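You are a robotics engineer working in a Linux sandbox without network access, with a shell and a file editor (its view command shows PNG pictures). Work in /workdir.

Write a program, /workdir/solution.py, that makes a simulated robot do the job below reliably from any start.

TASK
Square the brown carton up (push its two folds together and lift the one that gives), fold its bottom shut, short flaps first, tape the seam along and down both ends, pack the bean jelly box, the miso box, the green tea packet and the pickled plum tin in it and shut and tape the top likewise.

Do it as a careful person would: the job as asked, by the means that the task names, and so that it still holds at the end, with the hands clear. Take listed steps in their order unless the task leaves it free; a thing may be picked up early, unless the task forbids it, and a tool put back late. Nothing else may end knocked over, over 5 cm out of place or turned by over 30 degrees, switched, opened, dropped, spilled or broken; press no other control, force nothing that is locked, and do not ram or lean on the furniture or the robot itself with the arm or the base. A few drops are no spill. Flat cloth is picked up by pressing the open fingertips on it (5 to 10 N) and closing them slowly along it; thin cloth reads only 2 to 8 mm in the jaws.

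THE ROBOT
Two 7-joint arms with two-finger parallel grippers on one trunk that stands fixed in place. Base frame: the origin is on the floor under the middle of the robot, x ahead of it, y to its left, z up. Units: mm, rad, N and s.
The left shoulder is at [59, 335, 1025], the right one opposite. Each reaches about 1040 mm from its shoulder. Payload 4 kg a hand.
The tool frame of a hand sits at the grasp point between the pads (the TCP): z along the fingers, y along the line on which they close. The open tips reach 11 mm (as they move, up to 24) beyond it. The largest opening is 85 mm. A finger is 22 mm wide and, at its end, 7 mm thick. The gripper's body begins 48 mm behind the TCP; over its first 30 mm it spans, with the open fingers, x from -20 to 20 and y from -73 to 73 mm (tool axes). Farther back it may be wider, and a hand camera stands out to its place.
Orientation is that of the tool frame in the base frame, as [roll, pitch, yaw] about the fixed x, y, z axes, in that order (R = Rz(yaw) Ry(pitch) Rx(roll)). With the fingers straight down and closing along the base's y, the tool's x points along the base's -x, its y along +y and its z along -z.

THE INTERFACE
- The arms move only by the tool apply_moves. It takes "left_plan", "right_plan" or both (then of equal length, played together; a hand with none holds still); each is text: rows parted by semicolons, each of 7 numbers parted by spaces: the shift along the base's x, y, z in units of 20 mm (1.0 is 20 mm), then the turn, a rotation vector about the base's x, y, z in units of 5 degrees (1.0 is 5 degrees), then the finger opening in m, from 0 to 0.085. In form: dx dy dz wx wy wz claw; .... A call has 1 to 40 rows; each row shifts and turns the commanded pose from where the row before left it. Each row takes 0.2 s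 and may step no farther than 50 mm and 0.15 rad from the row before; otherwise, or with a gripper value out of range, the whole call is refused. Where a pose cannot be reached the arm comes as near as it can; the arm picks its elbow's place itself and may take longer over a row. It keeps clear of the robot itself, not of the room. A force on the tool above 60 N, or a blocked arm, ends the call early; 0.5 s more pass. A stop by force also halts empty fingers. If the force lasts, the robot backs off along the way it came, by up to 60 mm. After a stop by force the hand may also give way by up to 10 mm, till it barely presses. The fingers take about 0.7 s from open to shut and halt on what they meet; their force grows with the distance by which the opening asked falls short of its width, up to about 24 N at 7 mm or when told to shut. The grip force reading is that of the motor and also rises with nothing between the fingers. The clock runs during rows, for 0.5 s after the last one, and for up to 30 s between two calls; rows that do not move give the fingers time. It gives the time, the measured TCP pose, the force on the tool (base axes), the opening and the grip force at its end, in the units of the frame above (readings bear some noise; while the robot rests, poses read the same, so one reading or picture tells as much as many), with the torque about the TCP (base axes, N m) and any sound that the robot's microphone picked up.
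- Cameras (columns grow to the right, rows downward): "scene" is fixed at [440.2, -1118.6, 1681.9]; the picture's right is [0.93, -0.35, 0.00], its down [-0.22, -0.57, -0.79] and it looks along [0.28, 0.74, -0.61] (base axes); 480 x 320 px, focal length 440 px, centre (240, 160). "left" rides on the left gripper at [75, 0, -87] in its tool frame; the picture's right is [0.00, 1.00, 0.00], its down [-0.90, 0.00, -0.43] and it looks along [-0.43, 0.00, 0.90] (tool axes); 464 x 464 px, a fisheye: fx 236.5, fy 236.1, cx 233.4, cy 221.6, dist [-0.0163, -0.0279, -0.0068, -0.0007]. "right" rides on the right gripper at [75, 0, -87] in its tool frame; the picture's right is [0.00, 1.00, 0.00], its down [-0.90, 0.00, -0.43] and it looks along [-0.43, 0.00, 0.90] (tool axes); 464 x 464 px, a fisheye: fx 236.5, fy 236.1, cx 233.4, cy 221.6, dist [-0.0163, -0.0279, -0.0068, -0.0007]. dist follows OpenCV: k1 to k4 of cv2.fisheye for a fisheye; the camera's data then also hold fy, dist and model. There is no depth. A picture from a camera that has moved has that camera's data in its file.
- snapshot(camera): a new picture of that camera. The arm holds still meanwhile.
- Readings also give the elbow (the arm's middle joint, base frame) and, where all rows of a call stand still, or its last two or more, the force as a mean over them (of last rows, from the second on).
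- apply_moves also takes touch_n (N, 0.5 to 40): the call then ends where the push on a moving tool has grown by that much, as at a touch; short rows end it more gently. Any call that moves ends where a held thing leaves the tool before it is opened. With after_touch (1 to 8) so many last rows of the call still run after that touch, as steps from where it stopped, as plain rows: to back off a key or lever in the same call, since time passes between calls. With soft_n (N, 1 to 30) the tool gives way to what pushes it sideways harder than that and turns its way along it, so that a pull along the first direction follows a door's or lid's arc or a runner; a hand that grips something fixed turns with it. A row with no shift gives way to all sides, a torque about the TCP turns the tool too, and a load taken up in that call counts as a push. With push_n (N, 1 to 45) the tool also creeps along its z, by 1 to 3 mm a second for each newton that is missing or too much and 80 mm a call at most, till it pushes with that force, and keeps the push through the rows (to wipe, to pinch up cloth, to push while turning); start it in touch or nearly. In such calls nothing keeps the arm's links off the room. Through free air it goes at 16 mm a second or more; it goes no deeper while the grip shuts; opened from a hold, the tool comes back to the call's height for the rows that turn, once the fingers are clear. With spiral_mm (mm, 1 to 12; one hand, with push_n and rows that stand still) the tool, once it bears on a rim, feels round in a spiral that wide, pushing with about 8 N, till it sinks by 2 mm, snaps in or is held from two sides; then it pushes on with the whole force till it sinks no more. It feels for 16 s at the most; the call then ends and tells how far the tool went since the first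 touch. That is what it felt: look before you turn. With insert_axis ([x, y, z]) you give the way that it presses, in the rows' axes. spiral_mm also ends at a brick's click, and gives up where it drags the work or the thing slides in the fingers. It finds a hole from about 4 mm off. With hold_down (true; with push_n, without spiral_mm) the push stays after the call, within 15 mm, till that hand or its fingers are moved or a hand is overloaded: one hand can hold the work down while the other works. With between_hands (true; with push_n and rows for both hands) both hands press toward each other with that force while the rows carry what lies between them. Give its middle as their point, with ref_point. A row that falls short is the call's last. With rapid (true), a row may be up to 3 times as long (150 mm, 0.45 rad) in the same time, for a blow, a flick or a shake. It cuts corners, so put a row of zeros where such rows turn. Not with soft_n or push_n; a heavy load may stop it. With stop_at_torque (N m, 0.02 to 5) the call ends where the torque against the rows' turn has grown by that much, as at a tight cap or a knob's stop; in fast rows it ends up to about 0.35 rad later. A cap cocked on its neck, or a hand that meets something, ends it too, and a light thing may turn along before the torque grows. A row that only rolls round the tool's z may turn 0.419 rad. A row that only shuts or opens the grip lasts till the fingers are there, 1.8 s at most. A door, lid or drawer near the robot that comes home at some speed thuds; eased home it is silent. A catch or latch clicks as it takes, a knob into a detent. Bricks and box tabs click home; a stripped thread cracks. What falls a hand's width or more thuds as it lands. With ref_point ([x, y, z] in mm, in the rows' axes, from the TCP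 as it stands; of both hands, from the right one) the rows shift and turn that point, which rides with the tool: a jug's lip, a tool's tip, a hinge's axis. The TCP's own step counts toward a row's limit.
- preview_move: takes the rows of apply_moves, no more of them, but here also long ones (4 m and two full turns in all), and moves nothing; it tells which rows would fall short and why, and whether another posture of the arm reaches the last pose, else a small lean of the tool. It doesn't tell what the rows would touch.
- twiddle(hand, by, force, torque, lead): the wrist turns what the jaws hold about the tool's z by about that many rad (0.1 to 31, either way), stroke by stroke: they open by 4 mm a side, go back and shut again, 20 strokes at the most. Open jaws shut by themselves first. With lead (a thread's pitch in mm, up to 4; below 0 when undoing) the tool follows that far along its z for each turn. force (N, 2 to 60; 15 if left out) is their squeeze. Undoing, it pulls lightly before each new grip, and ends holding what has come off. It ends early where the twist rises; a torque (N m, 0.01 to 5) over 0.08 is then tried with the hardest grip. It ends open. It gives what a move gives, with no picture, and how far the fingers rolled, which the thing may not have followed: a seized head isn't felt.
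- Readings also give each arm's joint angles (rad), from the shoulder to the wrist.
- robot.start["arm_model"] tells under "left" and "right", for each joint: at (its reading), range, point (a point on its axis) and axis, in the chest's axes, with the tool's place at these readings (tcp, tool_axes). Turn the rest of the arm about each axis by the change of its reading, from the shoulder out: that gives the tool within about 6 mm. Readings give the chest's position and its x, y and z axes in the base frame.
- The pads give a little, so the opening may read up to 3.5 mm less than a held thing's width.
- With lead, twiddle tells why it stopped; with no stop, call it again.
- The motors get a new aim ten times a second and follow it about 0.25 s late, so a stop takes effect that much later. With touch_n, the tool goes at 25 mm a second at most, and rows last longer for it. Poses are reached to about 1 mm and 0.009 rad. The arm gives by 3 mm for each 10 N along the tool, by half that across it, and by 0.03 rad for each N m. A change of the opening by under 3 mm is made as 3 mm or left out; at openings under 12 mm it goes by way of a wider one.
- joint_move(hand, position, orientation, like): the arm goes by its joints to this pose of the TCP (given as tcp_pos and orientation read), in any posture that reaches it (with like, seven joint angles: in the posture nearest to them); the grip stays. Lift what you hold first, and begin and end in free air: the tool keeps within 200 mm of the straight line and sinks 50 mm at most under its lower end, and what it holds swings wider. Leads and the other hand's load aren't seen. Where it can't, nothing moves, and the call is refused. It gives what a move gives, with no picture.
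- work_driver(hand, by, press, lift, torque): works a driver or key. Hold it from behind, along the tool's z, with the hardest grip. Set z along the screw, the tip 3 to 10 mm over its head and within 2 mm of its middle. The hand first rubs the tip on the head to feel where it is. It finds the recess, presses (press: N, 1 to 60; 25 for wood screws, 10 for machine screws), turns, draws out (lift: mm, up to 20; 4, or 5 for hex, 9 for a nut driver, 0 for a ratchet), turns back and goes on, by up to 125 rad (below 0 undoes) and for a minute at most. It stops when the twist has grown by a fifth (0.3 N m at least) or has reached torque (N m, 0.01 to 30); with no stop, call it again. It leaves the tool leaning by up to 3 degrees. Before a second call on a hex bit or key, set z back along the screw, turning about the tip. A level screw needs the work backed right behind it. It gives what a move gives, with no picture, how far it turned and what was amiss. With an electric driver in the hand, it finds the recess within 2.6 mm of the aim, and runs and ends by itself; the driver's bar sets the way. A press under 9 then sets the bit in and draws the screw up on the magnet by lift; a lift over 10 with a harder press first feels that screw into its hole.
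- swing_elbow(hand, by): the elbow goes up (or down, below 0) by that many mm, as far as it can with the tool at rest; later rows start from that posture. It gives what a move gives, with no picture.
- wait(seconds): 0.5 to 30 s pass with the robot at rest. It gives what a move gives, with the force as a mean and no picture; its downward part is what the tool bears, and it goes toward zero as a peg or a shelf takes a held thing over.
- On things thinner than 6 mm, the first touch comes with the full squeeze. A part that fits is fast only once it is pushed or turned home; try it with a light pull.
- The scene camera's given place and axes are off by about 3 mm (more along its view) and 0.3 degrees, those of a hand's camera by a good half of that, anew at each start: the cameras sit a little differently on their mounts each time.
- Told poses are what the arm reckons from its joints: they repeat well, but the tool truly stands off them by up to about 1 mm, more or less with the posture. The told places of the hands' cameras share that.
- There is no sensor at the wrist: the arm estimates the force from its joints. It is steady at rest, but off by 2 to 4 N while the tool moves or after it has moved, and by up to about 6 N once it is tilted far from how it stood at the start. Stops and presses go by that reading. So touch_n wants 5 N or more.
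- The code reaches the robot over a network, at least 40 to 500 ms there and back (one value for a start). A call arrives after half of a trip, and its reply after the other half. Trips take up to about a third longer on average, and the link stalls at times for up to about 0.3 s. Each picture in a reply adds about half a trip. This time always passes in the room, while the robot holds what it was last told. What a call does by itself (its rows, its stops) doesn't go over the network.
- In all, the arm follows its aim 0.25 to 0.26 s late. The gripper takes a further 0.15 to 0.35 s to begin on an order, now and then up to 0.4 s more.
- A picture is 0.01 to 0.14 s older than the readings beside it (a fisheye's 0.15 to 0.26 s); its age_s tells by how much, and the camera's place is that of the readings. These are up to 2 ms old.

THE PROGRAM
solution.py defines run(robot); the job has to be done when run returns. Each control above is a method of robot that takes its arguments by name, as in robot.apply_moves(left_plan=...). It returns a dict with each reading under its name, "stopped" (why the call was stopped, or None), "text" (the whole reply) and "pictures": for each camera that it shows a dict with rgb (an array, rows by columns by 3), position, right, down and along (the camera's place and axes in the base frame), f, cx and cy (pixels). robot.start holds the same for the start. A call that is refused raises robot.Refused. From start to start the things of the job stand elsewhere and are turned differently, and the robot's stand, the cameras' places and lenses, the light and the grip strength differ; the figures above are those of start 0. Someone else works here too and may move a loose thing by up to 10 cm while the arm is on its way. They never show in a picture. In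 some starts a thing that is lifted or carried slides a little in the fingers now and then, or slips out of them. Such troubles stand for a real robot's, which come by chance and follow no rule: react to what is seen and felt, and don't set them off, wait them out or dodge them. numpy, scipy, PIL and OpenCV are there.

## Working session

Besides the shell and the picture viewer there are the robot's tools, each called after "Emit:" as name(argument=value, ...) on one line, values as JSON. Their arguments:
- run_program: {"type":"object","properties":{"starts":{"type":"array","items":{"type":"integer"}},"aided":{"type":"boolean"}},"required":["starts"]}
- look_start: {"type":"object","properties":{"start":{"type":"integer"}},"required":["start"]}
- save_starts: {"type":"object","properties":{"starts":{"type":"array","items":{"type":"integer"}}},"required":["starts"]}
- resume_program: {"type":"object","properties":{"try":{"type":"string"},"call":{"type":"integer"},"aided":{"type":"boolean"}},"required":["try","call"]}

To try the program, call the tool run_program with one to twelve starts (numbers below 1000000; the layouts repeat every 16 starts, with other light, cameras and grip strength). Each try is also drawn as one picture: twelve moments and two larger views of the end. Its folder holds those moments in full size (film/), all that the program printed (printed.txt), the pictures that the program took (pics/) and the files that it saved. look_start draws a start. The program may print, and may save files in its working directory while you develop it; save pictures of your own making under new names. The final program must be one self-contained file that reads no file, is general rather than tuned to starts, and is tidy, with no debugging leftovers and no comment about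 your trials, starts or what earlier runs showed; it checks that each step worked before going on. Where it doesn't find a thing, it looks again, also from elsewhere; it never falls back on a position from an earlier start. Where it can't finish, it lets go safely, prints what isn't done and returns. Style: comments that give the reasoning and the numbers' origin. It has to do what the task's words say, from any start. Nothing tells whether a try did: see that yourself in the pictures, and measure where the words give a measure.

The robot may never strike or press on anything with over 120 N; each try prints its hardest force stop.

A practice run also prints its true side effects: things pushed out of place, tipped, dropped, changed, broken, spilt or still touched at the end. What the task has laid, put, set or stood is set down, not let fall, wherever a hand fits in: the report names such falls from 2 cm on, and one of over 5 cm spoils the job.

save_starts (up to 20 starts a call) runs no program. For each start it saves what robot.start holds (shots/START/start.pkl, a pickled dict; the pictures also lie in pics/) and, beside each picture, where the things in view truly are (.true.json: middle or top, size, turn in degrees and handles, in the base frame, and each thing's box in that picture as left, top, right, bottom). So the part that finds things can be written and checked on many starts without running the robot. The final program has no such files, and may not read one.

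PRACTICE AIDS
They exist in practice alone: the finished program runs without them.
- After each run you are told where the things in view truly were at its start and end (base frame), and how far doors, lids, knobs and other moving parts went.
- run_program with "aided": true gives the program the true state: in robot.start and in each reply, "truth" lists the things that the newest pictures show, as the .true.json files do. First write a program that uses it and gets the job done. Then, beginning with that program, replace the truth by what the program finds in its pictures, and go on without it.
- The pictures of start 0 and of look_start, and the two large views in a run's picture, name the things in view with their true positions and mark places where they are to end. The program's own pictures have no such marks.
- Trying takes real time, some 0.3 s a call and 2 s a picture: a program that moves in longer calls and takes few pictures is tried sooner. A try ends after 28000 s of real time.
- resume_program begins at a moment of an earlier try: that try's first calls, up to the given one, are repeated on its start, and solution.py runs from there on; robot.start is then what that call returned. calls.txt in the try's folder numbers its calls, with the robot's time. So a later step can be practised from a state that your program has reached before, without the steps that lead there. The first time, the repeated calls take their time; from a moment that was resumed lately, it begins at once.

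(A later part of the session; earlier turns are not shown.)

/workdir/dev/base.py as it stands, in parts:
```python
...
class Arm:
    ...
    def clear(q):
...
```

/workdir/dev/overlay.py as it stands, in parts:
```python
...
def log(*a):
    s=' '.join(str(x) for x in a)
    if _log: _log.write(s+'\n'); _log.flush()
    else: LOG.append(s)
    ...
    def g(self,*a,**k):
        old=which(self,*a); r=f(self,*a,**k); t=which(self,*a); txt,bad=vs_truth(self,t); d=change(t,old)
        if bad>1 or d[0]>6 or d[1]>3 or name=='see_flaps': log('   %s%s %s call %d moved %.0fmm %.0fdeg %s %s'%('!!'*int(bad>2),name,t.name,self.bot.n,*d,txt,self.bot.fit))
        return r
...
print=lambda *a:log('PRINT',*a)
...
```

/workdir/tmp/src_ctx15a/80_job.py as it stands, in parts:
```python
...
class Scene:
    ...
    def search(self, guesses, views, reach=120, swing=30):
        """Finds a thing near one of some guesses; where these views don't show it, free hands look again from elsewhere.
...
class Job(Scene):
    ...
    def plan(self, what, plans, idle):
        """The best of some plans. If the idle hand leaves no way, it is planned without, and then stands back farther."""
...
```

```bash
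cd /workdir; cat dev/overlay.py; for s in 501 508 502; do echo "#### $s"; awk -v a=2 -v b=2 '/^==/{k=$2} k>=a&&k<=b' runs/072_start$s/log.txt | sed -E 's/[0-9.>-]*>[0-9.>-]*//g' | cut -c1-230 | head -42; done
```

```text
# ================= DEV OVERLAY =================
import pickle, time, json, base64, traceback
np.set_printoptions(precision=1, suppress=True, linewidth=220)
_log=open('log.txt','w') if not globals().get('MOCK') else None
def log(*a):
    s=' '.join(str(x) for x in a)
    if _log: _log.write(s+'\n'); _log.flush()
    else: LOG.append(s)
A=lambda *a:np.array(a,float)
_call=Bot.call
def call(self,control,**kw):
    q0=np.round(self.joints(kw['hand']),2).tolist() if 'hand' in kw else 0
    try: _call(self,control,**kw)
    except Slipped: self.n+=1; log('   SLIPPED at call',self.n,control,self.last['stopped'],{h:(self.place(h),self.gap(h)) for h in HANDS}); raise
    except Exception as e: log('   REFUSED',control,str(e)[:60],kw.get('hand'),q0,np.round(kw.get('like',0),2).tolist()); raise
    self.n=getattr(self,'n',0)+1
    known=('clock','left_','right_','chest','left joints','right joints','stops so far')
    ex=' | '.join(l.split('; the commanded')[0] for l in self.last['text'].split('\n') if l and not l.startswith(known))
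    if control=='joint_move':
        e=np.abs(self.joints(kw['hand'])-kw['like']).max()
        if e>.35 or self.last['stopped']: log('   jm',kw['hand'],'off by %.2f'%e,q0,np.round(kw['like'],2).tolist(),np.round(self.joints(kw['hand']),2).tolist(),ex[:150])
    elif control=='apply_moves': self.ex=getattr(self,'ex','')+ex
Bot.call=call
_go=Bot.go
def drift(b):
    now={t['name']:A(*t['centre']) for t in b.last.get('truth',[]) if t['name'].endswith(' wall')}; old=getattr(b,'walls',{}); c=b.job.carton
    d=[now[n]-old[n] for n in now if n in old]; b.walls=now
    fl=[int(t['now']) for t in b.last.get('truth',[]) if 'flap' in t['name'] and 3<t.get('now',0)<89] if b.tag in('fold','edge') else ''
    return (' C%s'%np.round(max(d,key=norm)@c.axes).astype(int) if d and c and b.k in(5,6,7,15,16,17) and max(map(norm,d))>2.5 else '')+(' fl%s'%fl if fl else '')
def go(self,ways,*a,**kw):
    self.ex=''
    try: return _go(self,ways,*a,**kw)
    finally:
        if VERBOSE and (getattr(self,'tag','') not in('','near','leave') or self.ex or max(norm(self.place(h)-ways[h][-1].place) for h in ways)>3): log('  %3d %5.0f %-9s'%(self.n,self.last['clock'],getattr(self,'tag','')[:9]),' '.join('%s e%s F%s g%.0f%s'%(h[0].upper(),np.round(self.place(h)-ways[h][-1].place).astype(int),np.round(self.force(h)).astype(int),self.gap(h),self.qd.get(h,'')) for h in ways),drift(self),self.ex.replace('heard: ','').replace(', ',' ')[:130])
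        self.tag=''; self.qd={}
Bot.go=go; Bot.qd={}
_play=Bot.play
def play(self,plan,*st,**kw):
    st=[s_ for s_ in st if s_ in plan.stages]
    if not st: return False
    if len(st)>1 and set(st[:-1])&set(FILM):
        for s_ in st: r=play(self,plan,s_,**kw)
        return r
    self.tag='+'.join(st); r=_play(self,plan,*st,**kw)
    k=max(i for i,s in enumerate(plan.stages) if s in st)
    for h in [kw['only']] if kw.get('only') else plan.ways:
        d=np.abs(self.joints(h)-plan.joints[h][k]).max()
        if d>.25: log('      joints of',h,'off plan by %.2f'%d,np.round(self.joints(h),2).tolist(),np.round(plan.joints[h][k],2).tolist())
    if set(st)&set(FILM): self.job.film(st)
    return r
Bot.play=play
def explain(p,bot):
    out=[]; name=lambda k:next(s for s in p.stages[k:] if s)+str(k)
    if not p.best:
        for h,way in p.ways.items():
            arm=bot.arms[h]; sc=np.minimum(1,np.min([arm.stretch(q.place+q.press,q.tool) for q in way],0)); t=[h,'reach',int((sc>.05).sum())]
            for k in range(len(way)):
                al=np.flatnonzero(sc>.05)
                if not len(al): break
                c,r,w=p.placed(arm,h,k,al); v=(distance(c,p.solids[k])-r)/w; sc[al]=np.minimum(sc[al],v.min(1)); n=int((sc>.05).sum())
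                if n<.6*len(al):
                    i=v.min(1).argmax(); j=v[i].argmin(); t+=[name(k),n,'b%s s%d'%(arm.hand(way[k].gap)[j,:3].astype(int),np.argmin([distance(c[i,j][None],x[None])[0] for x in p.solids[k]]))]
            out.append(' '.join(map(str,t)))
        return ' ; '.join(out)
    B={}
    for h,way in p.ways.items():
        arm=bot.arms[h]; i=p.best[h]; B[h]=[]
        for k,q in enumerate(way):
            c,sz=arm.body(p.joints[h][k][None],q.gap); c=c[0]; B[h].append((c,sz)); v=(distance(c,p.solids[k])-sz[:,0])/sz[:,1]; j=v.argmin()
            bn=lambda j:'link%d'%j if j<len(LINKS) else str(arm.hand(q.gap)[j-len(LINKS),:3].astype(int))
            out+=[(v[j],'%s %s %s s%d'%(h[0],name(k),bn(j),np.argmin([distance(c[j][None],x[None])[0] for x in p.solids[k]]))),(arm.stretch((q.place+q.press)[i],q.tool[i]),h[0]+' reach '+name(k)),(arm.ease(p.joints[h][k][None],h in p.through)[0],h[0]+' ease '+name(k)+str(np.round(p.joints[h][k],1)))]
            still=([bot.balls(OTHER[h])]+[b for f,b in p.other.items() if f<=k])[-1]
            if len(p.ways)==1 and still is not None:
                v=(distance_to_balls(c,still)-8-sz[:,0])/sz[:,1]; out.append((v.min(),'%s still %s %s'%(h[0],name(k),bn(v.argmin()))))
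    if len(B)==2:
        for k,((c,s_),(d,t)) in enumerate(zip(B['left'],B['right'])):
            v=(cdist(c,d)-s_[:,:1]-t[:,0]-8)/np.maximum(s_[:,1:],t[:,1]); i,j=np.unravel_index(v.argmin(),v.shape); out.append((v.min(),'apart %s %s-%s'%(name(k),'link%d'%i if i<8 else bot.arms['left'].hand(p.ways['left'][k].gap)[i-8,:3].astype(int),'link%d'%j if j<8 else bot.arms['right'].hand(p.ways['right'][k].gap)[j-8,:3].astype(int))))
    seen=set(); r=[]
    for v,t in sorted(out):
        key=t[:5] if t.split()[1] in('reach','ease','still') or t.startswith('apart') else t[0]
        if key not in seen and len(r)<3 and v<1: seen.add(key); r.append('%.2f %s'%(v,t))
    return ' ; '.join(r)
_choose=Plan.choose
def choose(self,bot):
    _choose(self,bot); t='%.2f'%self.score if self.best else 'reach'
    if self.parent or self.count>1000: bot.tried[-1]+='>'+t; bot.plans[-1]=max(self,bot.plans[-1],key=lambda p:p.merit)
    else: bot.tried.append(t); bot.plans.append(self)
    return self
Plan.choose=choose
_best=best_plan
def best_plan(bot,what,plans,*a):
    bot.tried=[]; bot.plans=[]; t=time.time()
    try: p=_best(bot,what,plans,*a)
    except Trouble:
        log(' PLAN FAIL',what,bot.tried)
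        for q in bot.plans[:6]: log('      why:',explain(q,bot))
        raise
    d=lambda h:(lambda z:'%s az%d ln%d'%(h[0],bearing(-z),np.degrees(np.arccos(-z[2]))))(p.ways[h][len(p.stages)//2].tool[p.best[h]][:,2])
    if what!='stand back' or p.score<.7: log(' plan',what,'=%.2f'%p.score,' '.join(bot.tried),'%.0fs'%(time.time()-t),[d(h) for h in p.ways])
    if p.score<.7: log('      why:',explain(p,bot))
    bot.plan=p; return p
def record(self,cam):
    b=self.bot; b.cur={t['name']:t for t in b.last.get('truth',[])}
    if b.n!=b.Tn+1: b.T={}
    b.Tn=b.n; b.T.update(b.cur)
    pickle.dump(dict(n=b.n,cam=cam,step=self.stepname,pic={k:v for k,v in b.last['pictures'][cam].items() if k!='rgb'},jpg=cv2.imencode('.png',b.last['pictures'][cam]['rgb'])[1],truth=b.cur,
        q={h:b.joints(h) for h in HANDS},gap={h:b.gap(h) for h in HANDS},state=state(self)),open('shot%03d.pkl'%b.n,'wb')); return b.cur
def snap(self,cam): self.bot.call('snapshot',camera=cam); return record(self,cam)
_view=Scene.view
def view(self,hand): v=_view(self,hand); record(self,hand); return v
Scene.view=view
def flaps_text(T):
    return ' '.join('%s=%g'%(''.join(w[:2] for w in n.split()[2:]),t['now']) for n,t in T.items() if 'now' in t and (n.endswith('left wall') or 'flap' in n and abs(t['now'])>.9))
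def film(self,st):
    T=snap(self,'scene'); c=truth_carton(T); o=''
    if c is not None:
        c=renamed(c,self.carton); d=(c.centre-self.carton.centre)@self.carton.axes; o='off %s %s'%(np.round(d).astype(int),np.round(np.degrees(rotvec(self.carton.axes.T@c.axes))).astype(int))
    log('      ##',flaps_text(T),o)
Job.film=film
def truth_carton(T,old=None):
    from scipy.optimize import least_squares
    P={n[13:]:t for n,t in T.items() if n.startswith('brown carton ') and 'pivot' in t}; names=('front','left','back','right')
    if len(P)<3 or not any('wall' in n for n in P) or not any('flap' in n for n in P): return None
    w=next(n for n in P if 'wall' in n); skew=P[w]['now']; skew=180-skew if w=='back wall' else skew
    flaps=np.array([[P.get('%s %s flap'%(n,m),{}).get('now',np.nan) for n in names] for m in('bottom','top')],float)
    def res(x):
        c=Carton(x[:3],Rotation.from_rotvec(x[3:]).as_matrix(),skew); r=[]
        for n,t in P.items():
            i=names.index(n.split()[0]); mid,out,_,_=c.wall(i)
            if 'wall' in n: r+=[mid+out*CARD/2-t['centre'],(-c.axes[:,2]-t['axis'])*100]
            else:
                e=int('top' in n); r+=[c.flap(i,e)[0]+out*CARD/2-t['pivot'],(np.cross(out,c.axes[:,2])*(2*e-1)-t['axis'])*100]
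        return np.concatenate(r)
    up=-unit(A(*P[w]['axis'])); o=np.cross(up,[.3,.5,.81])
    f=min((least_squares(res,np.r_[P[w]['centre'],rotvec(frame(up,turn(up,a)@o))],max_nfev=15) for a in(0,120,240)),key=lambda f:f.cost)
    if np.abs(f.fun).max()>4: log('   truth fit residual',np.abs(f.fun).max())
    return Carton(f.x[:3],Rotation.from_rotvec(f.x[3:]).as_matrix(),skew,flaps)
def renamed(c,old):
    """the same carton in the naming nearest to old"""
    best=None
    for sa,su in itertools.product((1,-1),repeat=2):
        al,up=c.axes[:,0]*sa,c.axes[:,2]*su; ax=np.column_stack([al,np.cross(up,al),up]); f=c.flaps[::su]
        f=f[:,[0 if sa*su>0 else 2,1 if sa>0 else 3,2 if sa*su>0 else 0,3 if sa>0 else 1]]
        o=Carton(c.centre,ax,c.skew if su>0 else 180-c.skew,f); s=np.trace(ax.T@old.axes)
        if best is None or s>best[0]: best=s,o
    o=best[1]; o.flaps=np.where(np.isnan(o.flaps),old.flaps,o.flaps); return o
def change(a,b): return norm(a.centre-b.centre),np.degrees(norm(rotvec(a.axes@b.axes.T)))
def true_thing(name,t):
    c=A(*t['centre'])
    return Thing(GUN if 'gun' in name else TRAY if 'tray' in name else name,c,turn(Z,t['yaw'])@turn(Y,t['tilt']))
def vs_truth(self,t):
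    T=self.bot.T; I=lambda v:np.round(v).astype(int)
    if t.name=='carton':
        c=truth_carton(T)
        if c is None: return '(no truth)',0
        c=renamed(c,t); e=t.centre-c.centre; a=np.degrees(norm(rotvec(t.axes@c.axes.T))); df=np.abs(np.clip(c.flaps,-5,90)-np.clip(t.flaps,-5,90)).max()
        return 'err %s %.0fdeg skew %.1f/%.1f'%(I(e),a,t.skew,c.skew)+(' flaps %s/%s'%(I(t.flaps).tolist(),I(c.flaps).tolist()) if df>5 else ''),max(norm(e)/4.5,a/2,abs(t.skew-c.skew)/2,df/8)
    x=T.get({GUN:'red tape gun',TRAY:'green tray'}.get(t.name,t.name))
    if not x: return '(no truth)',0
    e=t.centre-x['centre']; a=wrap(bearing(t.axes[:,0])-x['yaw'],360 if t.name==GUN else .01 if t.name==TIN else 180)
    return 'err %s %.0fdeg tilt %g'%(I(e),a,x['tilt']),max(norm(e)/4.5,abs(a)/3)
_find=find
def find(*a):
    t,f=_find(*a); JOB[0].bot.fit='%.2f/%.0f/%.1f'%(f.support,f.worth,f.grasp)
    if not f.convincing(): log('      unconvincing',t.name,'call',JOB[0].bot.n,JOB[0].bot.fit,vs_truth(JOB[0],t)[0])
    return t,f
JOB=[]
def watch(name,which):
    f=getattr(Scene,name)
    def g(self,*a,**k):
        old=which(self,*a); r=f(self,*a,**k); t=which(self,*a); txt,bad=vs_truth(self,t); d=change(t,old)
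        if bad>1 or d[0]>6 or d[1]>3 or name=='see_flaps': log('   %s%s %s call %d moved %.0fmm %.0fdeg %s %s'%('!!'*int(bad>2),name,t.name,self.bot.n,*d,txt,self.bot.fit))
        return r
    setattr(Scene,name,g)
def held_gun(self,*a):
    b=self.bot; ax=b.tool('right')@self.grip[1].T; return Thing(GUN,b.place('right')-ax@self.grip[0],ax)
_grip=Scene.see_grip
def see_grip(self):
    r=_grip(self); t=self.bot.T.get('red tape gun'); g=self.grip
    log('   grip call %d place %s slant %.0f stayed %s centre err %s'%(self.bot.n,g[0],np.degrees(np.arctan2(-g[1][2,2],g[1][0,2])),r,t and np.round((held_gun(self).centre-t['centre'])@held_gun(self).axes))); return r
_survey=Scene.survey
def survey(self):
    _survey(self); r=self.room; log('room',r.corner,r.yaw,self.greys)
    for t in [self.carton,*self.things.values()]:
        txt,bad=vs_truth(self,t)
        if bad>1: log('   survey',t.name,txt)
if not MOCK:
    watch('see_carton',lambda s,*a:s.carton); watch('see_flaps',lambda s,*a:s.carton); watch('see_thing',lambda s,n,*a:s.things[n]); Scene.see_grip=see_grip; Scene.survey=survey
def state(job):
    def plain(o):
        if isinstance(o,(Carton,Thing,Room,Pose)): return ('@',type(o).__name__,plain(o.__dict__))
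        if isinstance(o,dict): return {k:plain(v) for k,v in o.items()}
        return o
    return plain({**{k:v for k,v in job.__dict__.items() if k not in('bot','folds')},'_told':job.bot.told,'_carry':job.bot.carrying,'_n':job.bot.n})
def restore(job,s):
    def back(o):
        if isinstance(o,tuple) and len(o)==3 and isinstance(o[0],str) and o[0]=='@':
            x=object.__new__(globals()[o[1]]); x.__dict__.update(back(o[2])); return x
        if isinstance(o,dict): return {k:back(v) for k,v in o.items()}
        return o
    s=back(s); b=job.bot; b.told,b.carrying,b.n=s.pop('_told'),s.pop('_carry'),s.pop('_n'); job.__dict__.update(s); job.hold_gun(s.get('grip'))
_init,_steps,_run=Job.__init__,Job.steps,run
def init(job,robot):
    first=0
    if RESUME: first,s,start=pickle.loads(base64.b64decode(RESUME)); robot.start.update(start)
    _init(job,robot); b=job.bot; b.n=0; b.job=job; b.T={}; b.Tn=-1; b.fit=''; b.first=first; JOB[:]=[job]; job.stepname=''
    if RESUME: restore(job,s)
def save(job,k,name=None):
    if not MOCK: pickle.dump((k,state(job),{x:job.bot.robot.start[x] for x in('arm_model','chest position','chest axes')}),open('state%02d.pkl'%(name or k),'wb'))
AFTER={}
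def steps(job):
    def wrapped(k,name,step):
        def f():
            b=job.bot; again=job.stepname==name and getattr(b,'k',-1)==k; b.k=k
            if not again: save(job,k)
            log('== %d %s  call %d  t=%.0f%s'%(k,name,b.n,b.last['clock'],' AGAIN'*again)); job.stepname=name
            try: step()
            except Exception as e:
                log('FAILED',k,name,'call',b.n,repr(e)[:200],'' if isinstance(e,Trouble) else traceback.format_exc()[-700:]); b.fails=getattr(b,'fails',0)+1; save(job,k,50+b.fails)
                if MOCK: raise RuntimeError
                raise
            if k==1: log('   spot',job.spot,job.seam)
            if k in AFTER and not MOCK: AFTER[k](job)
        return name,f
    return [wrapped(k,*s) for k,s in enumerate(_steps(job))][job.bot.first:LAST+1]
Job.__init__,Job.steps=init,steps
print=lambda *a:log('PRINT',*a)
def run(robot):
    try: _run(robot)
    except Exception:
        if not MOCK: log('CRASH',traceback.format_exc()[-500:])
        return
    job=JOB[0]; b=job.bot; save(job,min(LAST,98)+1); log('== END call %d t=%.0f'%(b.n,b.last['clock']),{w:b.heard.count(w) for w in('rip','snap')})

_route=find_route
def find_route(arm,start,goal,*a):
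    r=_route(arm,start,goal,*a)
    if r is None: log('   no route',np.round(start,2).tolist(),np.round(goal,2).tolist())
    return r
#### 501
== 2 square the carton  call 4  t=5
 PLAN FAIL square the carton ['', '', '']
      why: 0.19 l let go29 link3 s1 ; 0.21 l ease raise20[-0.1  1.4 -0.9  0.9  0.1  1.1  3. ] ; 0.25 l reach start0
      why: -0.31 l crack9 [-7  3  8] s29 ; 0.50 l ease raise20[-0.1  1.2 -0.8  1.5  0.3  0.1  2.6] ; 0.92 r raise16 [ 7 21 18] s20
      why: 0.05 l crack9 [  7  40 -45] s35 ; 0.08 l ease raise20[-0.1  1.4 -0.7  0.9 -0.1  1.2  3. ] ; 0.18 l reach start0
 plan slide the carton =0.87  3s ['r az-167 ln24']
   10    48 hover     R e[0 0 0] F[ 1  1 -1] g80  
   see_carton carton call 12 moved 0mm 0deg err [-5  1  0] 0deg skew 2.0/2.0 0.66/88/33.3
   13    52 down      R e[0 0 0] F[1 2 1] g80  
   14    57 push      R e[0 0 1] F[0 2 0] g80  
   see_carton carton call 17 moved 10mm 3deg err [-4  1 -1] 0deg skew 2.0/2.0 0.59/76/24.3
 plan square the carton =1.00 1.00 10s ['l az154 ln55', 'r az-84 ln41']
   28    95 hover     L e[0 0 0] F[ 0 -1  1] g0 R e[0 0 0] F[1 1 0] g36  
   31   100 down      L e[0 1 0] F[0 1 2] g0 R e[0 0 0] F[2 1 0] g36  
   32   102 low       L e[0 0 0] F[0 0 1] g0 R e[0 0 0] F[2 0 0] g36  
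   33   104 squeeze   L e[1 3 3] F[0 5 6] g0 R e[ 0 -6  0] F[ 3 -7 -1] g37  
   34   112 crack     L e[2 5 5] F[-1 10  8] g0 R e[ 0 -3  0] F[ 0 -5 -1] g37  
   35   119 raise     L e[ 8 16 14] F[-1 -1  2] g0 R e[ -9 -58 -11] F[ 0 -1  0] g36  stopped in row 32 (right hand): the arm was blocked (hand on something outside)
FAILED 2 square the carton call 35 Stopped('a move was stopped: stopped in row 32 (right hand): the arm was blocked (hand on something outside); the commanded pose is now the measured one') 
PRINT As I went to square the carton: a move was stopped: stopped in row 32 (right hand): the arm was blocked (hand on something outside); the commanded pose is now the measured one.
== 2 square the carton  call 37  t=138 AGAIN
 plan square the carton =1.00 1.00 3s ['l az152 ln54', 'r az-77 ln41']
   see_carton carton call 41 moved 45mm 6deg err [0 1 0] 0deg skew 2.0/2.0 0.64/64/8.1
 PLAN FAIL square the carton ['', '', '']
      why: -2.67 l crack9 [-7 -3 19] s29
      why: -2.66 l crack9 [ 7  3 19] s29 ; -0.03 l ease crack12[ 0.1  1.  -0.7  2.3 -0.5 -1.  -3.1]
      why: -2.65 l crack9 [ 7  3 19] s29 ; -0.79 l ease beyond35[-0.4  0.6 -1.   2.4 -0.3 -0.5 -3.4] ; 0.71 l reach let go30
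FAILED 2 square the carton call 44 NoWay("the hands can't get at both folds") 
PRINT As I went to square the carton: the hands can't get at both folds.
== 2 square the carton  call 44  t=168 AGAIN
 PLAN FAIL square the carton ['', '', '']
      why: -2.66 l crack10 [ 7  3 19] s29 ; 0.42 l ease start0[ 1.1  0.5  0.5  2.2 -0.4 -0.1  2.7] ; 0.54 l reach let go29
      why: -2.67 l crack10 [ 7  3 19] s29 ; 0.59 l ease start0[ 1.1  0.6  0.7  2.1  0.1 -0.2  2.1]
      why: -2.66 l crack9 [ 7  3 19] s29 ; 0.25 l ease start0[ 1.   0.5  0.4  2.1 -0.6 -0.1  2.9] ; 0.33 l reach let go29
FAILED 2 square the carton call 45 NoWay("the hands can't get at both folds") 
PRINT As I went to square the carton: the hands can't get at both folds.
== 2 square the carton  call 45  t=179 AGAIN
 PLAN FAIL square the carton ['', '', '']
      why: -2.65 l crack10 [-7 -3 19] s29 ; 0.37 l reach let go30
      why: -2.64 l crack10 [-7 -3 19] s29 ; 0.59 l ease leave50[ 0.2  0.4 -0.5  2.1 -1.  -0.2  0.2]
      why: -2.63 l crack10 [ 7  3 19] s29 ; 0.46 l ease start0[ 1.1  0.7  0.4  2.3 -0.8 -0.7  2.8] ; 0.46 l reach let go31
FAILED 2 square the carton call 46 NoWay("the hands can't get at both folds") 
#### 508
== 2 square the carton  call 4  t=8
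 PLAN FAIL square the carton ['-37.19', '-40.09', 'reach']
      why: -5.33 l crack8 [-7 -3 19] s0 ; -1.86 l ease raise20[ 0.9  1.8  0.8 -0.3 -1.7  0.7  0.3] ; -1.43 l reach raise25
      why: -5.03 l crack13 [-7 -3 19] s0 ; -3.37 l ease crack10[ 1.   1.9  0.2 -0.5 -0.8  0.8  0.1] ; -1.10 l reach crack12
      why: left reach 0 ; right reach 352
 plan slide the carton =1.00 1.00 2s ['r az-59 ln0']
   16    53 hover     R e[0 0 0] F[0 1 1] g81  
   19    57 down      R e[0 0 0] F[0 0 2] g81  
   20    63 push      R e[-1  0  1] F[ 2 -1  2] g80  
 plan square the carton =0.94  12s ['l az80 ln45', 'r az-142 ln41']
      unconvincing tape gun call 33 0.63/16/0.3 err [ 7 -1  0] -0deg tilt 0
      unconvincing pickled plum tin call 33 0.41/23/2.3 err [ 0 -2  0] 0deg tilt 0
   34   103 hover     L e[ 0  0 -1] F[-1  0  0] g0 R e[1 0 0] F[1 1 3] g36  
      unconvincing tape gun call 36 0.68/11/0.0 (no truth)
      unconvincing miso box call 36 0.91/10/0.7 err [ 1 -3  0] -0deg tilt 0
      unconvincing green tea packet call 36 0.61/14/2.3 err [-75 -53   0] 0deg tilt 0
   37   110 down      L e[1 0 0] F[-1  1  1] g0 R e[0 0 0] F[0 1 2] g36  
   38   111 low       L e[1 0 0] F[-2  0  0] g0 R e[0 0 0] F[0 1 2] g36  
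   39   113 squeeze   L e[13  8  0] F[10  8  0] g0 R e[-6 -5  1] F[-11  -9   0] g39  
   40   121 crack     L e[3 0 7] F[0 4 5] g0 R e[-2 -2  1] F[-4 -3  1] g38  
   41   129 raise     L e[26  6 23] F[-1  2 -2] g0 R e[-14 -15   0] F[1 0 2] g36  stopped in row 33 (left hand): the arm was blocked (hand on something outside)
FAILED 2 square the carton call 41 Stopped('a move was stopped: stopped in row 33 (left hand): the arm was blocked (hand on something outside); the commanded pose is now the measured one') 
PRINT As I went to square the carton: a move was stopped: stopped in row 33 (left hand): the arm was blocked (hand on something outside); the commanded pose is now the measured one.
== 2 square the carton  call 44  t=153 AGAIN
 plan square the carton =0.89  17s ['l az78 ln45', 'r az-144 ln41']
      unconvincing tape gun call 48 0.68/16/0.3 (no truth)
      unconvincing tray call 48 0.43/8/3.3 err [-7 -2  0] 1deg tilt 0
      unconvincing pickled plum tin call 48 0.41/24/2.0 err [-1 -2  0] -0deg tilt 0
   see_carton carton call 48 moved 105mm 0deg err [1 0 0] 0deg skew 2.0/2.0 0.41/24/2.0
 PLAN FAIL square the carton ['', '', '']
      why: -2.62 l raise21 [  7  40 -45] s36 ; 0.06 l ease start0[ 1.   1.2  0.5  0.4 -0.7  1.  -3. ] ; 0.33 l reach start0
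      why: -2.66 l crack10 [-7 -3 19] s29 ; 0.91 r ease leave50[-2.4  1.2 -1.8  1.7 -2.7 -1.5 -0.3]
      why: -2.63 l crack10 [-7 -3 19] s29 ; 0.24 l reach start0 ; 0.96 r ease leave50[-2.4  1.2 -1.9  1.8 -2.7 -1.4 -0.4]
 plan slide the carton =1.00 1.00 0s ['r az127 ln0']
   55   187 hover     R e[0 0 0] F[-1  1  2] g80  
 plan slide the carton =1.00 1.00 1s ['r az-52 ln0']
   61   196 hover     R e[0 0 0] F[1 1 2] g80  
      unconvincing bean jelly box call 63 0.44/22/6.2 err [-1 -1  0] 0deg tilt 0
   64   201 down      R e[0 1 0] F[1 1 2] g80  
   65   204 push      R e[0 1 0] F[0 1 1] g80  
 PLAN FAIL square the carton ['', '', '']
      why: -2.65 l crack10 [-7 -3 19] s29 ; 0.63 l ease raise22[ 0.6  1.3 -0.8  1.2  0.6  0.2 -0.5] ; 0.98 r ease leave50[-2.5  1.3 -1.9  1.8 -2.7 -1.5 -0.4]
#### 502
== 2 square the carton  call 4  t=6
 plan square the carton =0.76   34s ['l az88 ln44', 'r az-100 ln41']
   14    56 hover     L e[0 0 0] F[ 2  1 -2] g0 R e[0 0 0] F[ 0 -2 -1] g36  
 plan square the carton =0.70    37s ['l az88 ln45', 'r az-100 ln41']
      why: 0.70 l raise20 [ -7 -55 -63] s29 ; 0.85 l reach start0
   21    96 hover     L e[0 0 0] F[ 1  0 -2] g0 R e[0 0 0] F[ 0 -1  2] g36  
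      unconvincing miso box call 23 0.66/22/2.3 err [ 1 18  0] -0deg tilt 0
   24   106 down      L e[0 0 0] F[2 0 0] g0 R e[0 0 1] F[ 0 -1 -1] g36  
   25   107 low       L e[ 0  0 -1] F[ 2  1 -1] g0 R e[0 0 0] F[-1  0  1] g36  
   26   110 squeeze   L e[ 5 12  0] F[ 4 11  1] g0 R e[ -1 -10   1] F[ -4 -13   0] g38  
   27   118 crack     L e[ 6 16 -3] F[ 5 15 -2] g0 R e[  0 -12   3] F[ -3 -12   2] g38  
 plan square the carton =0.71  29s ['l az90 ln43', 'r az-100 ln41']
   38   162 hover     L e[0 0 0] F[3 1 0] g0 R e[0 0 0] F[ 1 -1 -1] g36  
      unconvincing miso box call 40 0.68/15/1.9 err [ 0 19  0] 2deg tilt 0
   see_carton carton call 40 moved 2mm 0deg err [ 4  0 -3] 0deg skew 2.0/3.9 0.59/38/2.7
   41   169 down      L e[0 0 0] F[ 1  0 -1] g0 R e[0 0 0] F[ 0 -1  0] g36  
   42   170 low       L e[0 0 1] F[ 2  0 -2] g0 R e[0 0 0] F[0 0 0] g36  
   43   172 squeeze   L e[ 4 12  0] F[ 4 13  0] g0 R e[ -1 -11   0] F[ -6 -14   0] g38  
   44   180 crack     L e[ 2  5 -1] F[ 3  4 -1] g0 R e[ 0 -4  0] F[-2 -4 -1] g36  
   46   188 raise     L e[ 9 22  3] F[ 7 25  3] g0 R e[  3 -27  16] F[-10 -37  24] g45  stopped in row 3 (right hand): the held thing left the tool
   47   190 let go    L e[-1  0  0] F[ 3  1 -3] g0 R e[1 1 0] F[-1  0  1] g35  
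   48   194 beyond    L e[-1 -1  0] F[ 2  2 -3] g0 R e[ 4 -1  9] F[ 0 -6  9] g50  
   51   215 back      L e[0 0 0] F[ 3  2 -3] g0 R e[0 1 0] F[-2  0  0] g37  stopped in row 13 (right hand): the held thing left the tool
   see_carton carton call 54 moved 91mm 0deg err [ 0  1 -2] 0deg skew 2.0/3.0 0.63/121/34.8
 PLAN FAIL square the carton ['', '', '']
      why: -2.62 l squeeze6 [-7  3 19] s29 ; 0.78 l ease raise22[ 0.2  0.9 -0.1  1.6  1.7 -0.2 -2. ]
      why: -2.67 l crack10 [-7 -3 19] s29 ; 0.65 l ease start0[ 0.4  0.7  0.1  1.9  0.8 -0.2 -1.1]
      why: -2.66 l crack10 [ 7  3 19] s29 ; 0.92 l ease start0[ 0.5  0.7  0.3  1.8  1.5 -0.3  1.3]
 plan slide the carton =0.96 0.96 2s ['r az169 ln19']
   61   249 hover     R e[0 0 0] F[ 0 -1  0] g80  
   64   252 down      R e[0 0 0] F[ 0 -2  1] g80  
   65   255 push      R e[ 0 -1  0] F[2 0 0] g80  
   see_carton carton call 68 moved 8mm 3deg err [-1 -1 -2] 0deg skew 2.0/3.1 0.69/76/16.8
 PLAN FAIL square the carton ['', '', '']
      why: -2.62 l crack10 [ 7  3 19] s29 ; -0.08 l ease crack9[-0.2  1.  -0.6  1.7  3.1 -0.1  0.2]
      why: -2.63 l crack10 [-7 -3 19] s29 ; 0.49 l ease raise22[ 0.4  0.9 -0.1  1.7  1.7 -0.1 -2. ]
      why: -2.62 l crack10 [-7 -3 19] s29 ; 0.47 l ease raise22[ 0.2  0.9 -0.2  1.7  1.6 -0.1 -1.8]
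 plan slide the carton =1.00 1.00 1s ['r az166 ln12']
   73   277 hover     R e[0 0 0] F[ 0 -1  0] g80  
   76   281 down      R e[0 0 0] F[ 1 -2  2] g80  
   77   284 push      R e[-1  0  0] F[ 1 -1  0] g80  
   see_carton carton call 80 moved 4mm 2deg err [-3 -5 -4] 0deg skew 2.0/4.2 0.64/57/13.3
```

```bash
cd /workdir; cat > tmp/sq.py <<'E'
import re,glob,sys
for f in sorted(glob.glob('runs/0[5-9]*/log.txt')):
    L=open(f).read().split('\n'); k=-1; plan=''; row={}
    def out():
        if row: print(f[5:-8][:13].ljust(13),plan[:34].ljust(34),' | '.join('%s %s'%(a[:2],b) for a,b in row.items()))
        row.clear()
    for l in L:
        m=re.match(r'== (\d+)',l)
        if m:
            out(); k=int(m.group(1))
        if k!=2: continue
        if l.startswith(' plan square'):
            out(); plan=' '.join(re.findall(r"'(.*?)'",l))
        m=re.match(r'\s+\d+\s+\d+ (squeeze|crack|raise|beyond)\s+(.*)',l)
        if m:
            es=re.findall(r'([LR]) e\[(.*?)\] F\[(.*?)\] g(\d+)',m.group(2))
            if m.group(1)=='beyond': es=es[-1:]
            row[m.group(1)]=' '.join('%s(%s)'%(h,','.join(e.split())) for h,e,F,g in es)+(' g'+es[-1][3] if m.group(1) in('raise','beyond') else '')+(' STOP'+re.search(r'row (\d+)',l).group(1) if 'stopped' in l else '')
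    out()
E
python3 tmp/sq.py | tail -75 | cut -c1-220
```

```text
059_start315  l az126 ln32 r az-110 ln58         sq L(-5,9,0) R(10,-13,-1) | cr L(-3,6,0) R(8,-8,2) | ra L(-1,0,0) R(1,3,15) g38 | be R(1,0,10) g37
059_start9    l az95 ln37 r az-102 ln42          sq L(3,11,0) R(0,-12,0) | cr L(3,8,0) R(1,-8,2) | ra L(-1,0,0) R(2,0,14) g44 | be R(2,-5,10) g38 STOP13
060_start125  l az135 ln38 r az-102 ln58         sq L(-6,8,2) R(10,-13,1) | cr L(-3,5,2) R(8,-9,3) | ra L(-1,1,-1) R(-1,3,14) g37 | be R(4,-2,10) g36
060_start302  l az94 ln35 r az-108 ln42          sq L(4,12,0) R(0,-13,0) | cr L(3,8,0) R(0,-9,2) | ra L(1,0,0) R(1,4,13) g40 | be R(2,-4,10) g36 STOP13
060_start312  l az87 ln53 r az-134 ln41          sq L(12,8,1) R(-5,-8,1) | cr L(12,7,1) R(-4,-8,2) | ra L(18,5,15) R(-21,-43,-20) g36 STOP39
060_start312  l az90 ln51 r az-127 ln41          sq L(-2,-3,4) R(0,0,1)
060_start312  l az90 ln52 r az-133 ln41          sq L(12,9,-1) R(-4,-7,1) | cr L(10,7,-1) R(-2,-4,1) | ra L(0,0,0) R(1,1,11) g44 | be R(-1,-3,9) g40 STOP14
065_start401  l az91 ln32 r az-104 ln41          sq L(4,13,0) R(-1,-11,-1) | cr L(2,5,-2) R(0,-4,1) | ra L(1,0,1) R(0,4,14) g40 | be R(1,-2,10) g37 STOP14
065_start402  l az99 ln34 r az-102 ln41          sq L(6,12,0) R(-2,-9,0) | cr L(7,14,-2) R(-2,-12,1)
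065_start402  l az94 ln32 r az-104 ln41          sq L(4,12,0) R(-2,-11,1) | cr L(2,5,-2) R(-1,-4,1) | ra L(1,1,-1) R(-1,3,15) g42 | be R(2,-3,10) g36 STOP10
065_start403  l az99 ln46 r az-127 ln41          sq L(3,1,4) R(-3,-3,0)
065_start403  l az98 ln44 r az-125 ln41          sq L(11,9,0) R(-5,-8,1) | cr L(14,12,-2) R(-5,-8,3)
065_start403  l az94 ln49 r az-126 ln41          sq L(11,9,-1) R(-6,-8,1) | cr L(15,12,-2) R(-6,-7,3)
065_start403  l az90 ln50 r az-125 ln41          sq L(0,-1,6) R(-1,-3,1)
065_start403  l az93 ln48 r az-124 ln41          sq L(11,9,0) R(-5,-8,1) | cr L(14,12,-2) R(-5,-8,3)
065_start403  l az97 ln46 r az-129 ln41          sq L(11,9,0) R(-5,-8,1) | cr L(0,1,3) R(0,0,0)
065_start403  l az96 ln54 r az-125 ln41          sq L(1,0,5) R(-3,-4,0)
065_start403  l az87 ln50 r az-124 ln41          sq L(11,10,-1) R(-5,-7,1) | cr L(14,12,-2) R(-6,-7,2)
065_start403  l az90 ln47 r az-124 ln41          sq L(1,-1,5) R(-2,-3,1)
065_start403  l az86 ln46 r az-127 ln41          sq L(11,9,-1) R(-4,-8,2) | cr L(15,12,-3) R(-5,-8,3)
065_start403  l az90 ln47 r az-130 ln41          sq L(11,9,0) R(-5,-8,1) | cr L(15,11,-2) R(-6,-8,3)
065_start403  l az82 ln47 r az-130 ln41          sq L(11,9,0) R(-5,-8,1) | cr L(15,12,-2) R(-5,-8,3)
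065_start403  l az91 ln45 r az-130 ln41          sq L(0,-1,5) R(-1,-2,0)
065_start403  l az87 ln48 r az-131 ln41          sq L(2,0,5) R(-2,-3,1)
065_start403  l az93 ln45 r az-126 ln41          sq L(1,0,5) R(-1,-3,1)
065_start403  l az90 ln50 r az-128 ln41          sq L(11,9,0) R(-5,-8,1) | cr L(16,12,-2) R(-4,-8,3)
065_start403  l az91 ln51 r az-127 ln41          sq L(8,5,3) R(-4,-7,1) | cr L(5,2,6) R(0,-1,0) | ra L(30,9,25) R(-13,-24,1) g36 STOP30
065_start405  l az96 ln42 r az-95 ln41           sq L(3,11,0) R(0,-11,0) | cr L(1,3,-2) R(0,-3,2) | ra L(1,0,1) R(1,3,14) g40 | be R(1,-4,10) g37 STOP11
065_start406  l az92 ln42 r az-101 ln41          sq L(5,12,0) R(-1,-10,-1) | cr L(2,5,-2) R(0,-4,1) | ra L(0,0,1) R(0,-2,10) g50 | be R(1,-4,9) g38 STOP14
065_start407  l az92 ln44 r az-92 ln41           sq L(3,12,0) R(0,-11,-1) | cr L(4,15,-2) R(0,-11,3)
065_start407  l az109 ln46 r az-92 ln41          sq L(4,11,0) R(-1,-11,0) | cr L(1,4,-2) R(0,-4,0) | ra L(2,6,-3) R(1,-5,3) g68 STOP3 | be R(0,0,0) g36
065_start407  l az83 ln39 r az-76 ln41           sq L(-1,11,0) R(3,-13,2) | cr L(-2,3,-1) R(2,-2,2) | ra L(0,1,-1) R(0,-1,14) g44 STOP4 | be R(3,-3,10) g37 STOP13
065_start408  l az72 ln38 r az-145 ln41          sq L(1,-2,5) R(-1,-2,0)
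065_start408  l az73 ln49 r az-137 ln41          sq L(11,8,0) R(-4,-8,1) | cr L(5,5,-2) R(-1,-1,1) | ra L(-1,1,1) R(1,2,12) g42 | be R(-3,-5,10) g39 STOP10
065_start410  l az140 ln40 r az-91 ln63          sq L(-6,3,0) R(14,-11,3) | cr L(-3,1,-1) R(6,-3,3) | ra L(0,0,0) R(1,4,15) g37 | be R(5,-2,10) g36
065_start411  l az127 ln32 r az-111 ln59         sq L(-5,9,1) R(9,-12,2) | cr L(-6,11,-1) R(11,-13,5)
065_start411  l az128 ln32 r az-109 ln57         sq L(-5,9,1) R(9,-12,0) | cr L(-3,4,-1) R(4,-5,1) | ra L(-1,1,0) R(2,2,14) g37 | be R(4,-1,10) g37
065_start412  l az90 ln45 r az-139 ln41          sq L(12,9,0) R(-6,-8,2) | cr L(6,5,-2) R(-2,-3,0) | ra L(2,2,0) R(-2,1,14) g42 | be R(-3,-5,10) g38 STOP13
065_start413  l az133 ln34 r az-98 ln56          sq L(-5,7,0) R(9,-13,1) | cr L(-6,9,-2) R(11,-14,6)
065_start413  l az134 ln37 r az-101 ln57         sq L(-5,7,0) R(10,-13,1) | cr L(-7,9,-2) R(12,-13,5)
065_start413  l az134 ln37 r az-101 ln57         sq L(-1,1,0) R(0,0,1)
065_start413  l az136 ln29 r az-101 ln57         sq L(-5,7,1) R(10,-12,1) | cr L(-6,6,-1) R(13,-14,7)
065_start413  l az134 ln37 r az-101 ln58         sq L(-5,7,0) R(11,-12,3) | cr L(-5,7,-2) R(13,-14,6)
065_start413  l az134 ln33 r az-101 ln57         sq L(-1,1,0) R(0,0,2)
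065_start413  l az134 ln36 r az-101 ln58         sq L(-5,7,0) R(10,-12,1) | cr L(-6,7,-1) R(13,-15,6)
065_start413  l az134 ln39 r az-102 ln58         sq L(0,1,0) R(0,1,1)
065_start413  l az134 ln40 r az-102 ln58         sq L(-5,8,0) R(10,-12,3) | cr L(-5,7,-2) R(13,-15,7)
065_start413  l az134 ln31 r az-102 ln58         sq L(-5,7,0) R(10,-12,2) | cr L(-5,7,-2) R(13,-14,7)
065_start413  l az134 ln36 r az-102 ln59         sq L(-5,7,0) R(9,-12,2) | cr L(-4,6,-2) R(13,-15,6)
065_start413  l az135 ln32 r az-103 ln59         sq L(-5,8,0) R(10,-12,3) | cr L(-7,9,-2) R(12,-13,6)
065_start413  l az136 ln34 r az-103 ln59         sq L(-5,7,0) R(10,-11,2) | cr L(-5,6,-2) R(13,-14,7)
065_start413  l az135 ln39 r az-103 ln59         sq L(-6,7,1) R(10,-11,2) | cr L(-8,9,-1) R(12,-13,5)
065_start413  l az134 ln33 r az-103 ln60         sq L(-5,7,1) R(9,-12,1) | cr L(-4,6,-1) R(14,-15,6)
065_start413  l az136 ln39 r az-103 ln59         sq L(-1,2,0) R(1,0,2)
065_start413  l az135 ln39 r az-103 ln60         sq L(-5,8,0) R(9,-12,2) | cr L(-7,9,-2) R(12,-13,6)
065_start413  l az134 ln33 r az-103 ln59         sq L(-1,1,1) R(0,0,1)
065_start413  l az140 ln30 r az-91 ln53          sq L(-6,6,0) R(10,-12,2) | cr L(-6,6,-2) R(14,-14,6)
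065_start413  l az137 ln29 r az-90 ln53          sq L(-6,6,0) R(10,-12,1) | cr L(-5,5,-2) R(14,-14,7)
065_start415  l az99 ln34 r az-94 ln41           sq L(4,12,0) R(0,-12,0) | cr L(1,5,-2) R(1,-4,2) | ra L(0,0,1) R(3,3,15) g39 | be R(2,-2,10) g39 STOP9
067_start407  l az106 ln46 r az-93 ln41          sq L(3,12,-1) R(0,-11,1) | cr L(1,5,-1) R(0,-3,2) | ra L(0,0,0) R(2,3,14) g40 | be R(2,-3,9) g38 STOP14
067_start412  l az77 ln40 r az-138 ln41          sq L(13,8,0) R(-7,-6,0) | cr L(6,5,-3) R(-2,-2,1) | ra L(1,2,2) R(-1,0,14) g42 | be R(-2,-4,10) g39 STOP13
067_start413  l az134 ln31 r az-102 ln58         sq L(-6,7,1) R(10,-12,1) | cr L(-4,3,-1) R(3,-4,1) | ra L(0,-1,0) R(0,1,13) g37 | be R(4,-2,8) g36
072_start496  l az101 ln36 r az-108 ln41         sq L(5,13,0) R(-2,-10,-1) | cr L(2,6,-2) R(0,-4,0) | ra L(1,0,1) R(2,0,14) g40 | be R(1,-2,10) g37 STOP13
072_start499  l az97 ln49 r az-128 ln41          sq L(12,9,-1) R(-5,-7,2) | cr L(6,5,-3) R(-2,-2,1) | ra L(2,2,1) R(1,0,13) g41 | be R(-2,-5,10) g38 STOP12
072_start500  l az106 ln39 r az-94 ln41          sq L(3,12,0) R(0,-10,0) | cr L(0,5,-2) R(0,-4,1) | ra L(-1,1,0) R(3,2,15) g40 | be R(2,-3,11) g37 STOP12
072_start501  l az154 ln55 r az-84 ln41          sq L(1,3,3) R(0,-6,0) | cr L(2,5,5) R(0,-3,0) | ra L(8,16,14) R(-9,-58,-11) g36 STOP32
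072_start502  l az88 ln45 r az-100 ln41          sq L(5,12,0) R(-1,-10,1) | cr L(6,16,-3) R(0,-12,3)
072_start502  l az90 ln43 r az-100 ln41          sq L(4,12,0) R(-1,-11,0) | cr L(2,5,-1) R(0,-4,0) | ra L(9,22,3) R(3,-27,16) g45 STOP3 | be R(4,-1,9) g50
072_start504  l az96 ln55 r az-141 ln41          sq L(13,10,0) R(-5,-7,1) | cr L(6,6,-1) R(-2,-2,1) | ra L(0,2,1) R(0,1,13) g44 | be R(-2,-5,10) g39 STOP13
072_start505  l az93 ln37 r az-113 ln45          sq L(2,11,0) R(0,-13,0) | cr L(1,5,-2) R(0,-4,1) | ra L(0,-1,-1) R(2,2,15) g40 | be R(2,-5,10) g37 STOP12
072_start506  l az137 ln40 r az-95 ln66          sq L(-8,3,-1) R(13,-12,2) | cr L(-3,1,-2) R(5,-3,3) | ra L(0,0,-1) R(0,2,14) g37 | be R(5,-1,10) g36
072_start507  l az123 ln33 r az-105 ln55         sq L(-4,9,1) R(9,-12,0) | cr L(-2,3,-1) R(3,-4,2) | ra L(0,0,0) R(1,3,15) g37 | be R(3,0,10) g36
072_start508  l az80 ln45 r az-142 ln41          sq L(13,8,0) R(-6,-5,1) | cr L(3,0,7) R(-2,-2,1) | ra L(26,6,23) R(-14,-15,0) g36 STOP33
072_start509  l az135 ln34 r az-103 ln59         sq L(-5,7,1) R(10,-12,2) | cr L(-2,3,-1) R(4,-3,2) | ra L(0,0,0) R(0,5,15) g37 | be R(5,-1,10) g36
072_start511  l az110 ln39 r az-98 ln41          sq L(3,12,0) R(-1,-12,0) | cr L(0,5,-2) R(0,-4,1) | ra L(0,1,0) R(1,3,15) g40 | be R(2,-1,10) g37 STOP16
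```

```bash
cd /workdir; sed -n 43,47p runs/072_start502/calls.txt | cut -c1-600; cat dev/mk.sh; cat dev/base.py | head -80; cat dev/multi.py
```

```text
43 172.2 s apply_moves
44 179.8 s apply_moves
45 181.2 s apply_moves
46 187.6 s apply_moves
47 190.2 s apply_moves
#!/bin/bash
# usage: mk.sh  (body on stdin)
cd /workdir; cat dev/base.py > solution.py; cat >> solution.py; python3 -m py_compile solution.py
import numpy as np, cv2, json, time, pickle, re
_rec=[]
from scipy.spatial.transform import Rotation as Rot
np.set_printoptions(precision=1, suppress=True, linewidth=200)
def A(*a): return np.array(a, float)
def unit(v): v=np.asarray(v,float); return v/np.linalg.norm(v)
def frame(z, y):
    z=unit(z); y=unit(np.asarray(y,float)-z*np.dot(y,z)); return np.column_stack([np.cross(y,z),y,z])
def framex(z, x):
    z=unit(z); x=unit(np.asarray(x,float)-z*np.dot(x,z)); return np.column_stack([x,np.cross(z,x),z])
def rot(axis,deg): return Rot.from_rotvec(unit(axis)*np.radians(deg)).as_matrix()
X,Y,Z=np.eye(3)
DOWN=frame([0,0,-1],[0,1,0])
HANDS=('left','right')
class Bot:
    def __init__(s, robot):
        s.r=robot; s.last=robot.start; s.T={}; s.gun=False
        s.grip={h:min(85,max(0,robot.start[h+'_finger_gap'])) for h in HANDS}
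        for h in HANDS:
            if s.grip[h]<2 or robot.start[h+'_finger_force']>10: s.grip[h]=0
        s.cmd={h:(s.pos(h),s.R(h)) for h in HANDS}
    def pos(s,h): return np.array(s.last[h+'_tcp_pos'],float)
    def R(s,h): return Rot.from_euler('xyz',s.last[h+'_orientation']).as_matrix()
    def F(s,h): return np.array(s.last[h+'_force'],float)
    def go(s,left=None,right=None,step=40,ang=.13,quiet=False,resume=True,**kw):
        "each hand: list of (p,R,g) way points, same length"
        W={h:(w if isinstance(w,list) else [w]) for h,w in(('left',left),('right',right)) if w is not None}
        cur={h:s.cmd[h] for h in W}; poses={h:[] for h in W}
        for k in range(max(len(w) for w in W.values())):
            seg={};n=1
            for h,w in W.items():
                p,R,g=(tuple(w[min(k,len(w)-1)])+(None,None))[:3]
                p=cur[h][0] if p is None else np.asarray(p,float); R=cur[h][1] if R is None else R
                if g is not None: s.grip[h]=g
                rv=Rot.from_matrix(R@cur[h][1].T).as_rotvec(); d=p-cur[h][0]
                n=max(n,int(np.ceil(np.linalg.norm(d)/step-1e-6)),int(np.ceil(np.linalg.norm(rv)/ang-1e-6)))
                seg[h]=(cur[h],d,rv,s.grip[h]); cur[h]=(p,R)
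            for h,(c,d,rv,g) in seg.items():
                poses[h]+=[(c[0]+d*t/n,Rot.from_rotvec(rv*t/n).as_matrix()@c[1],g) for t in range(1,n+1)]
        N=len(next(iter(poses.values()))); i=0
        while i<N:
            plan={}
            for h in W:
                c=s.cmd[h]; rows=[]
                for p,R,g in poses[h][i:i+40]:
                    rv=Rot.from_matrix(R@c[1].T).as_rotvec(); d=p-c[0]
                    if np.linalg.norm(rv)>.149: rv*=.149/np.linalg.norm(rv)
                    if np.linalg.norm(d)>49.5: d*=49.5/np.linalg.norm(d)
                    rows.append(' '.join('%.5f'%v for v in (*d/20,*np.degrees(rv)/5,g/1000))); c=(c[0]+d,Rot.from_rotvec(rv).as_matrix()@c[1])
                plan[h+'_plan']=';'.join(rows); s.cmd[h]=c
            s.last=s.r.apply_moves(**plan,**kw); st=s.last['stopped']
            _rec.append((dict(plan),{k:v for k,v in s.last.items() if k.startswith(('left','right'))})); pickle.dump(_rec,open('rec.pkl','wb'))
            short='out of reach' in s.last['text'] or 'fell short' in s.last['text']
            if st or short or any(k in kw for k in('push_n','soft_n')):
                for h in W: s.cmd[h]=(s.pos(h),s.R(h))
            if st and 'left the tool' in s.last['text'] and resume:
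                m=re.search(r'row (\d+)',s.last['text'][s.last['text'].index('stopped in'):]); print('     (resume after row',m.group(1),')'); i+=int(m.group(1)); i=min(i,N-1); continue
            if st or short: break
            i+=40
        for h in W:
            if not quiet: print('%5.1f'%s.last['clock'],h[0].upper(),cur[h][0],'err',s.pos(h)-cur[h][0],'%.1fdeg'%np.degrees(Rot.from_matrix(s.R(h)@cur[h][1].T).magnitude()),'F',s.F(h),'gap',s.last[h+'_finger_gap'],s.last[h+'_finger_force'],'el',np.array(s.last[h+'_elbow']).astype(int),s.extra()[:150])
        return s.last
    def swing(s,h,by):
        s.last=s.r.swing_elbow(hand=h,by=by); print('swing',h,by,s.last[h+'_elbow'],s.extra()[:150])
    def extra(s):
        known=('clock','left_','right_','chest','left joints','right joints','stops so far')
        return ' | '.join(l.split('; the commanded')[0] for l in s.last['text'].split('\n') if not l.startswith(known))
    def snap(s,cam='scene'):
        r=s.r.snapshot(camera=cam)
        for t in r.get('truth',[]): s.T[t['name']]=t
        s.cur={t['name']:t for t in r.get('truth',[])}
        return r['pictures'][cam]
    def show(s,tag='',cam=None):
        if cam: s.snap(cam); T=s.cur
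        else: T={t['name']:t for t in s.last.get('truth',[])}
        o=[]
        for n,t in T.items():
            if 'now' in t and (n.endswith('left wall') or ('flap' in n and abs(t['now'])>0.5)): o.append('%s=%g'%(''.join(w[:2] for w in n.split()[2:]),t['now']))
            elif n=='brown carton' or (n=='red tape gun' and s.gun): o.append('%s %s yaw %g tilt %g'%(n.split()[-1],t['centre'],t['yaw'],t['tilt']))
        print('   ##',tag,' '.join(o))
import sys,glob,pickle,cv2,numpy as np
# dev/multi.py RUN_START:n,n RUN_START:n ... [scale] [cols]
a=[x for x in sys.argv[1:] if ':' in x]; o=[float(x) for x in sys.argv[1:] if ':' not in x]+[None,None]; sc=o[0] or 1; cols=int(o[1] or 4); ims=[]
for x in a:
    r,ns=x.split(':'); rr=r.split('_'); d=glob.glob('/workdir/runs/%03d_*%s'%(int(rr[0]),'start'+rr[1] if rr[1:] else ''))[0]
    for n in ns.split(','):
        s=pickle.load(open(d+'/shot%03d.pkl'%int(n),'rb')); im=cv2.resize(cv2.imdecode(s['jpg'],1)[...,::-1],None,fx=sc,fy=sc,interpolation=cv2.INTER_AREA if sc<1 else cv2.INTER_CUBIC).copy(); cv2.putText(im,'%s:%s%s'%(r,n,s['cam'][0]),(3,14),0,.5,(0,255,255)); ims.append(im)
h=max(i.shape[0] for i in ims); w=max(i.shape[1] for i in ims); ims=[np.pad(i,((0,h-i.shape[0]),(0,w-i.shape[1]),(0,0))) for i in ims]; cols=min(cols,len(ims)); ims+=[ims[0]*0]*(-len(ims)%cols)
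cv2.imwrite('/workdir/tmp/m.png',np.vstack([np.hstack(ims[k:k+cols]) for k in range(0,len(ims),cols)]))
```

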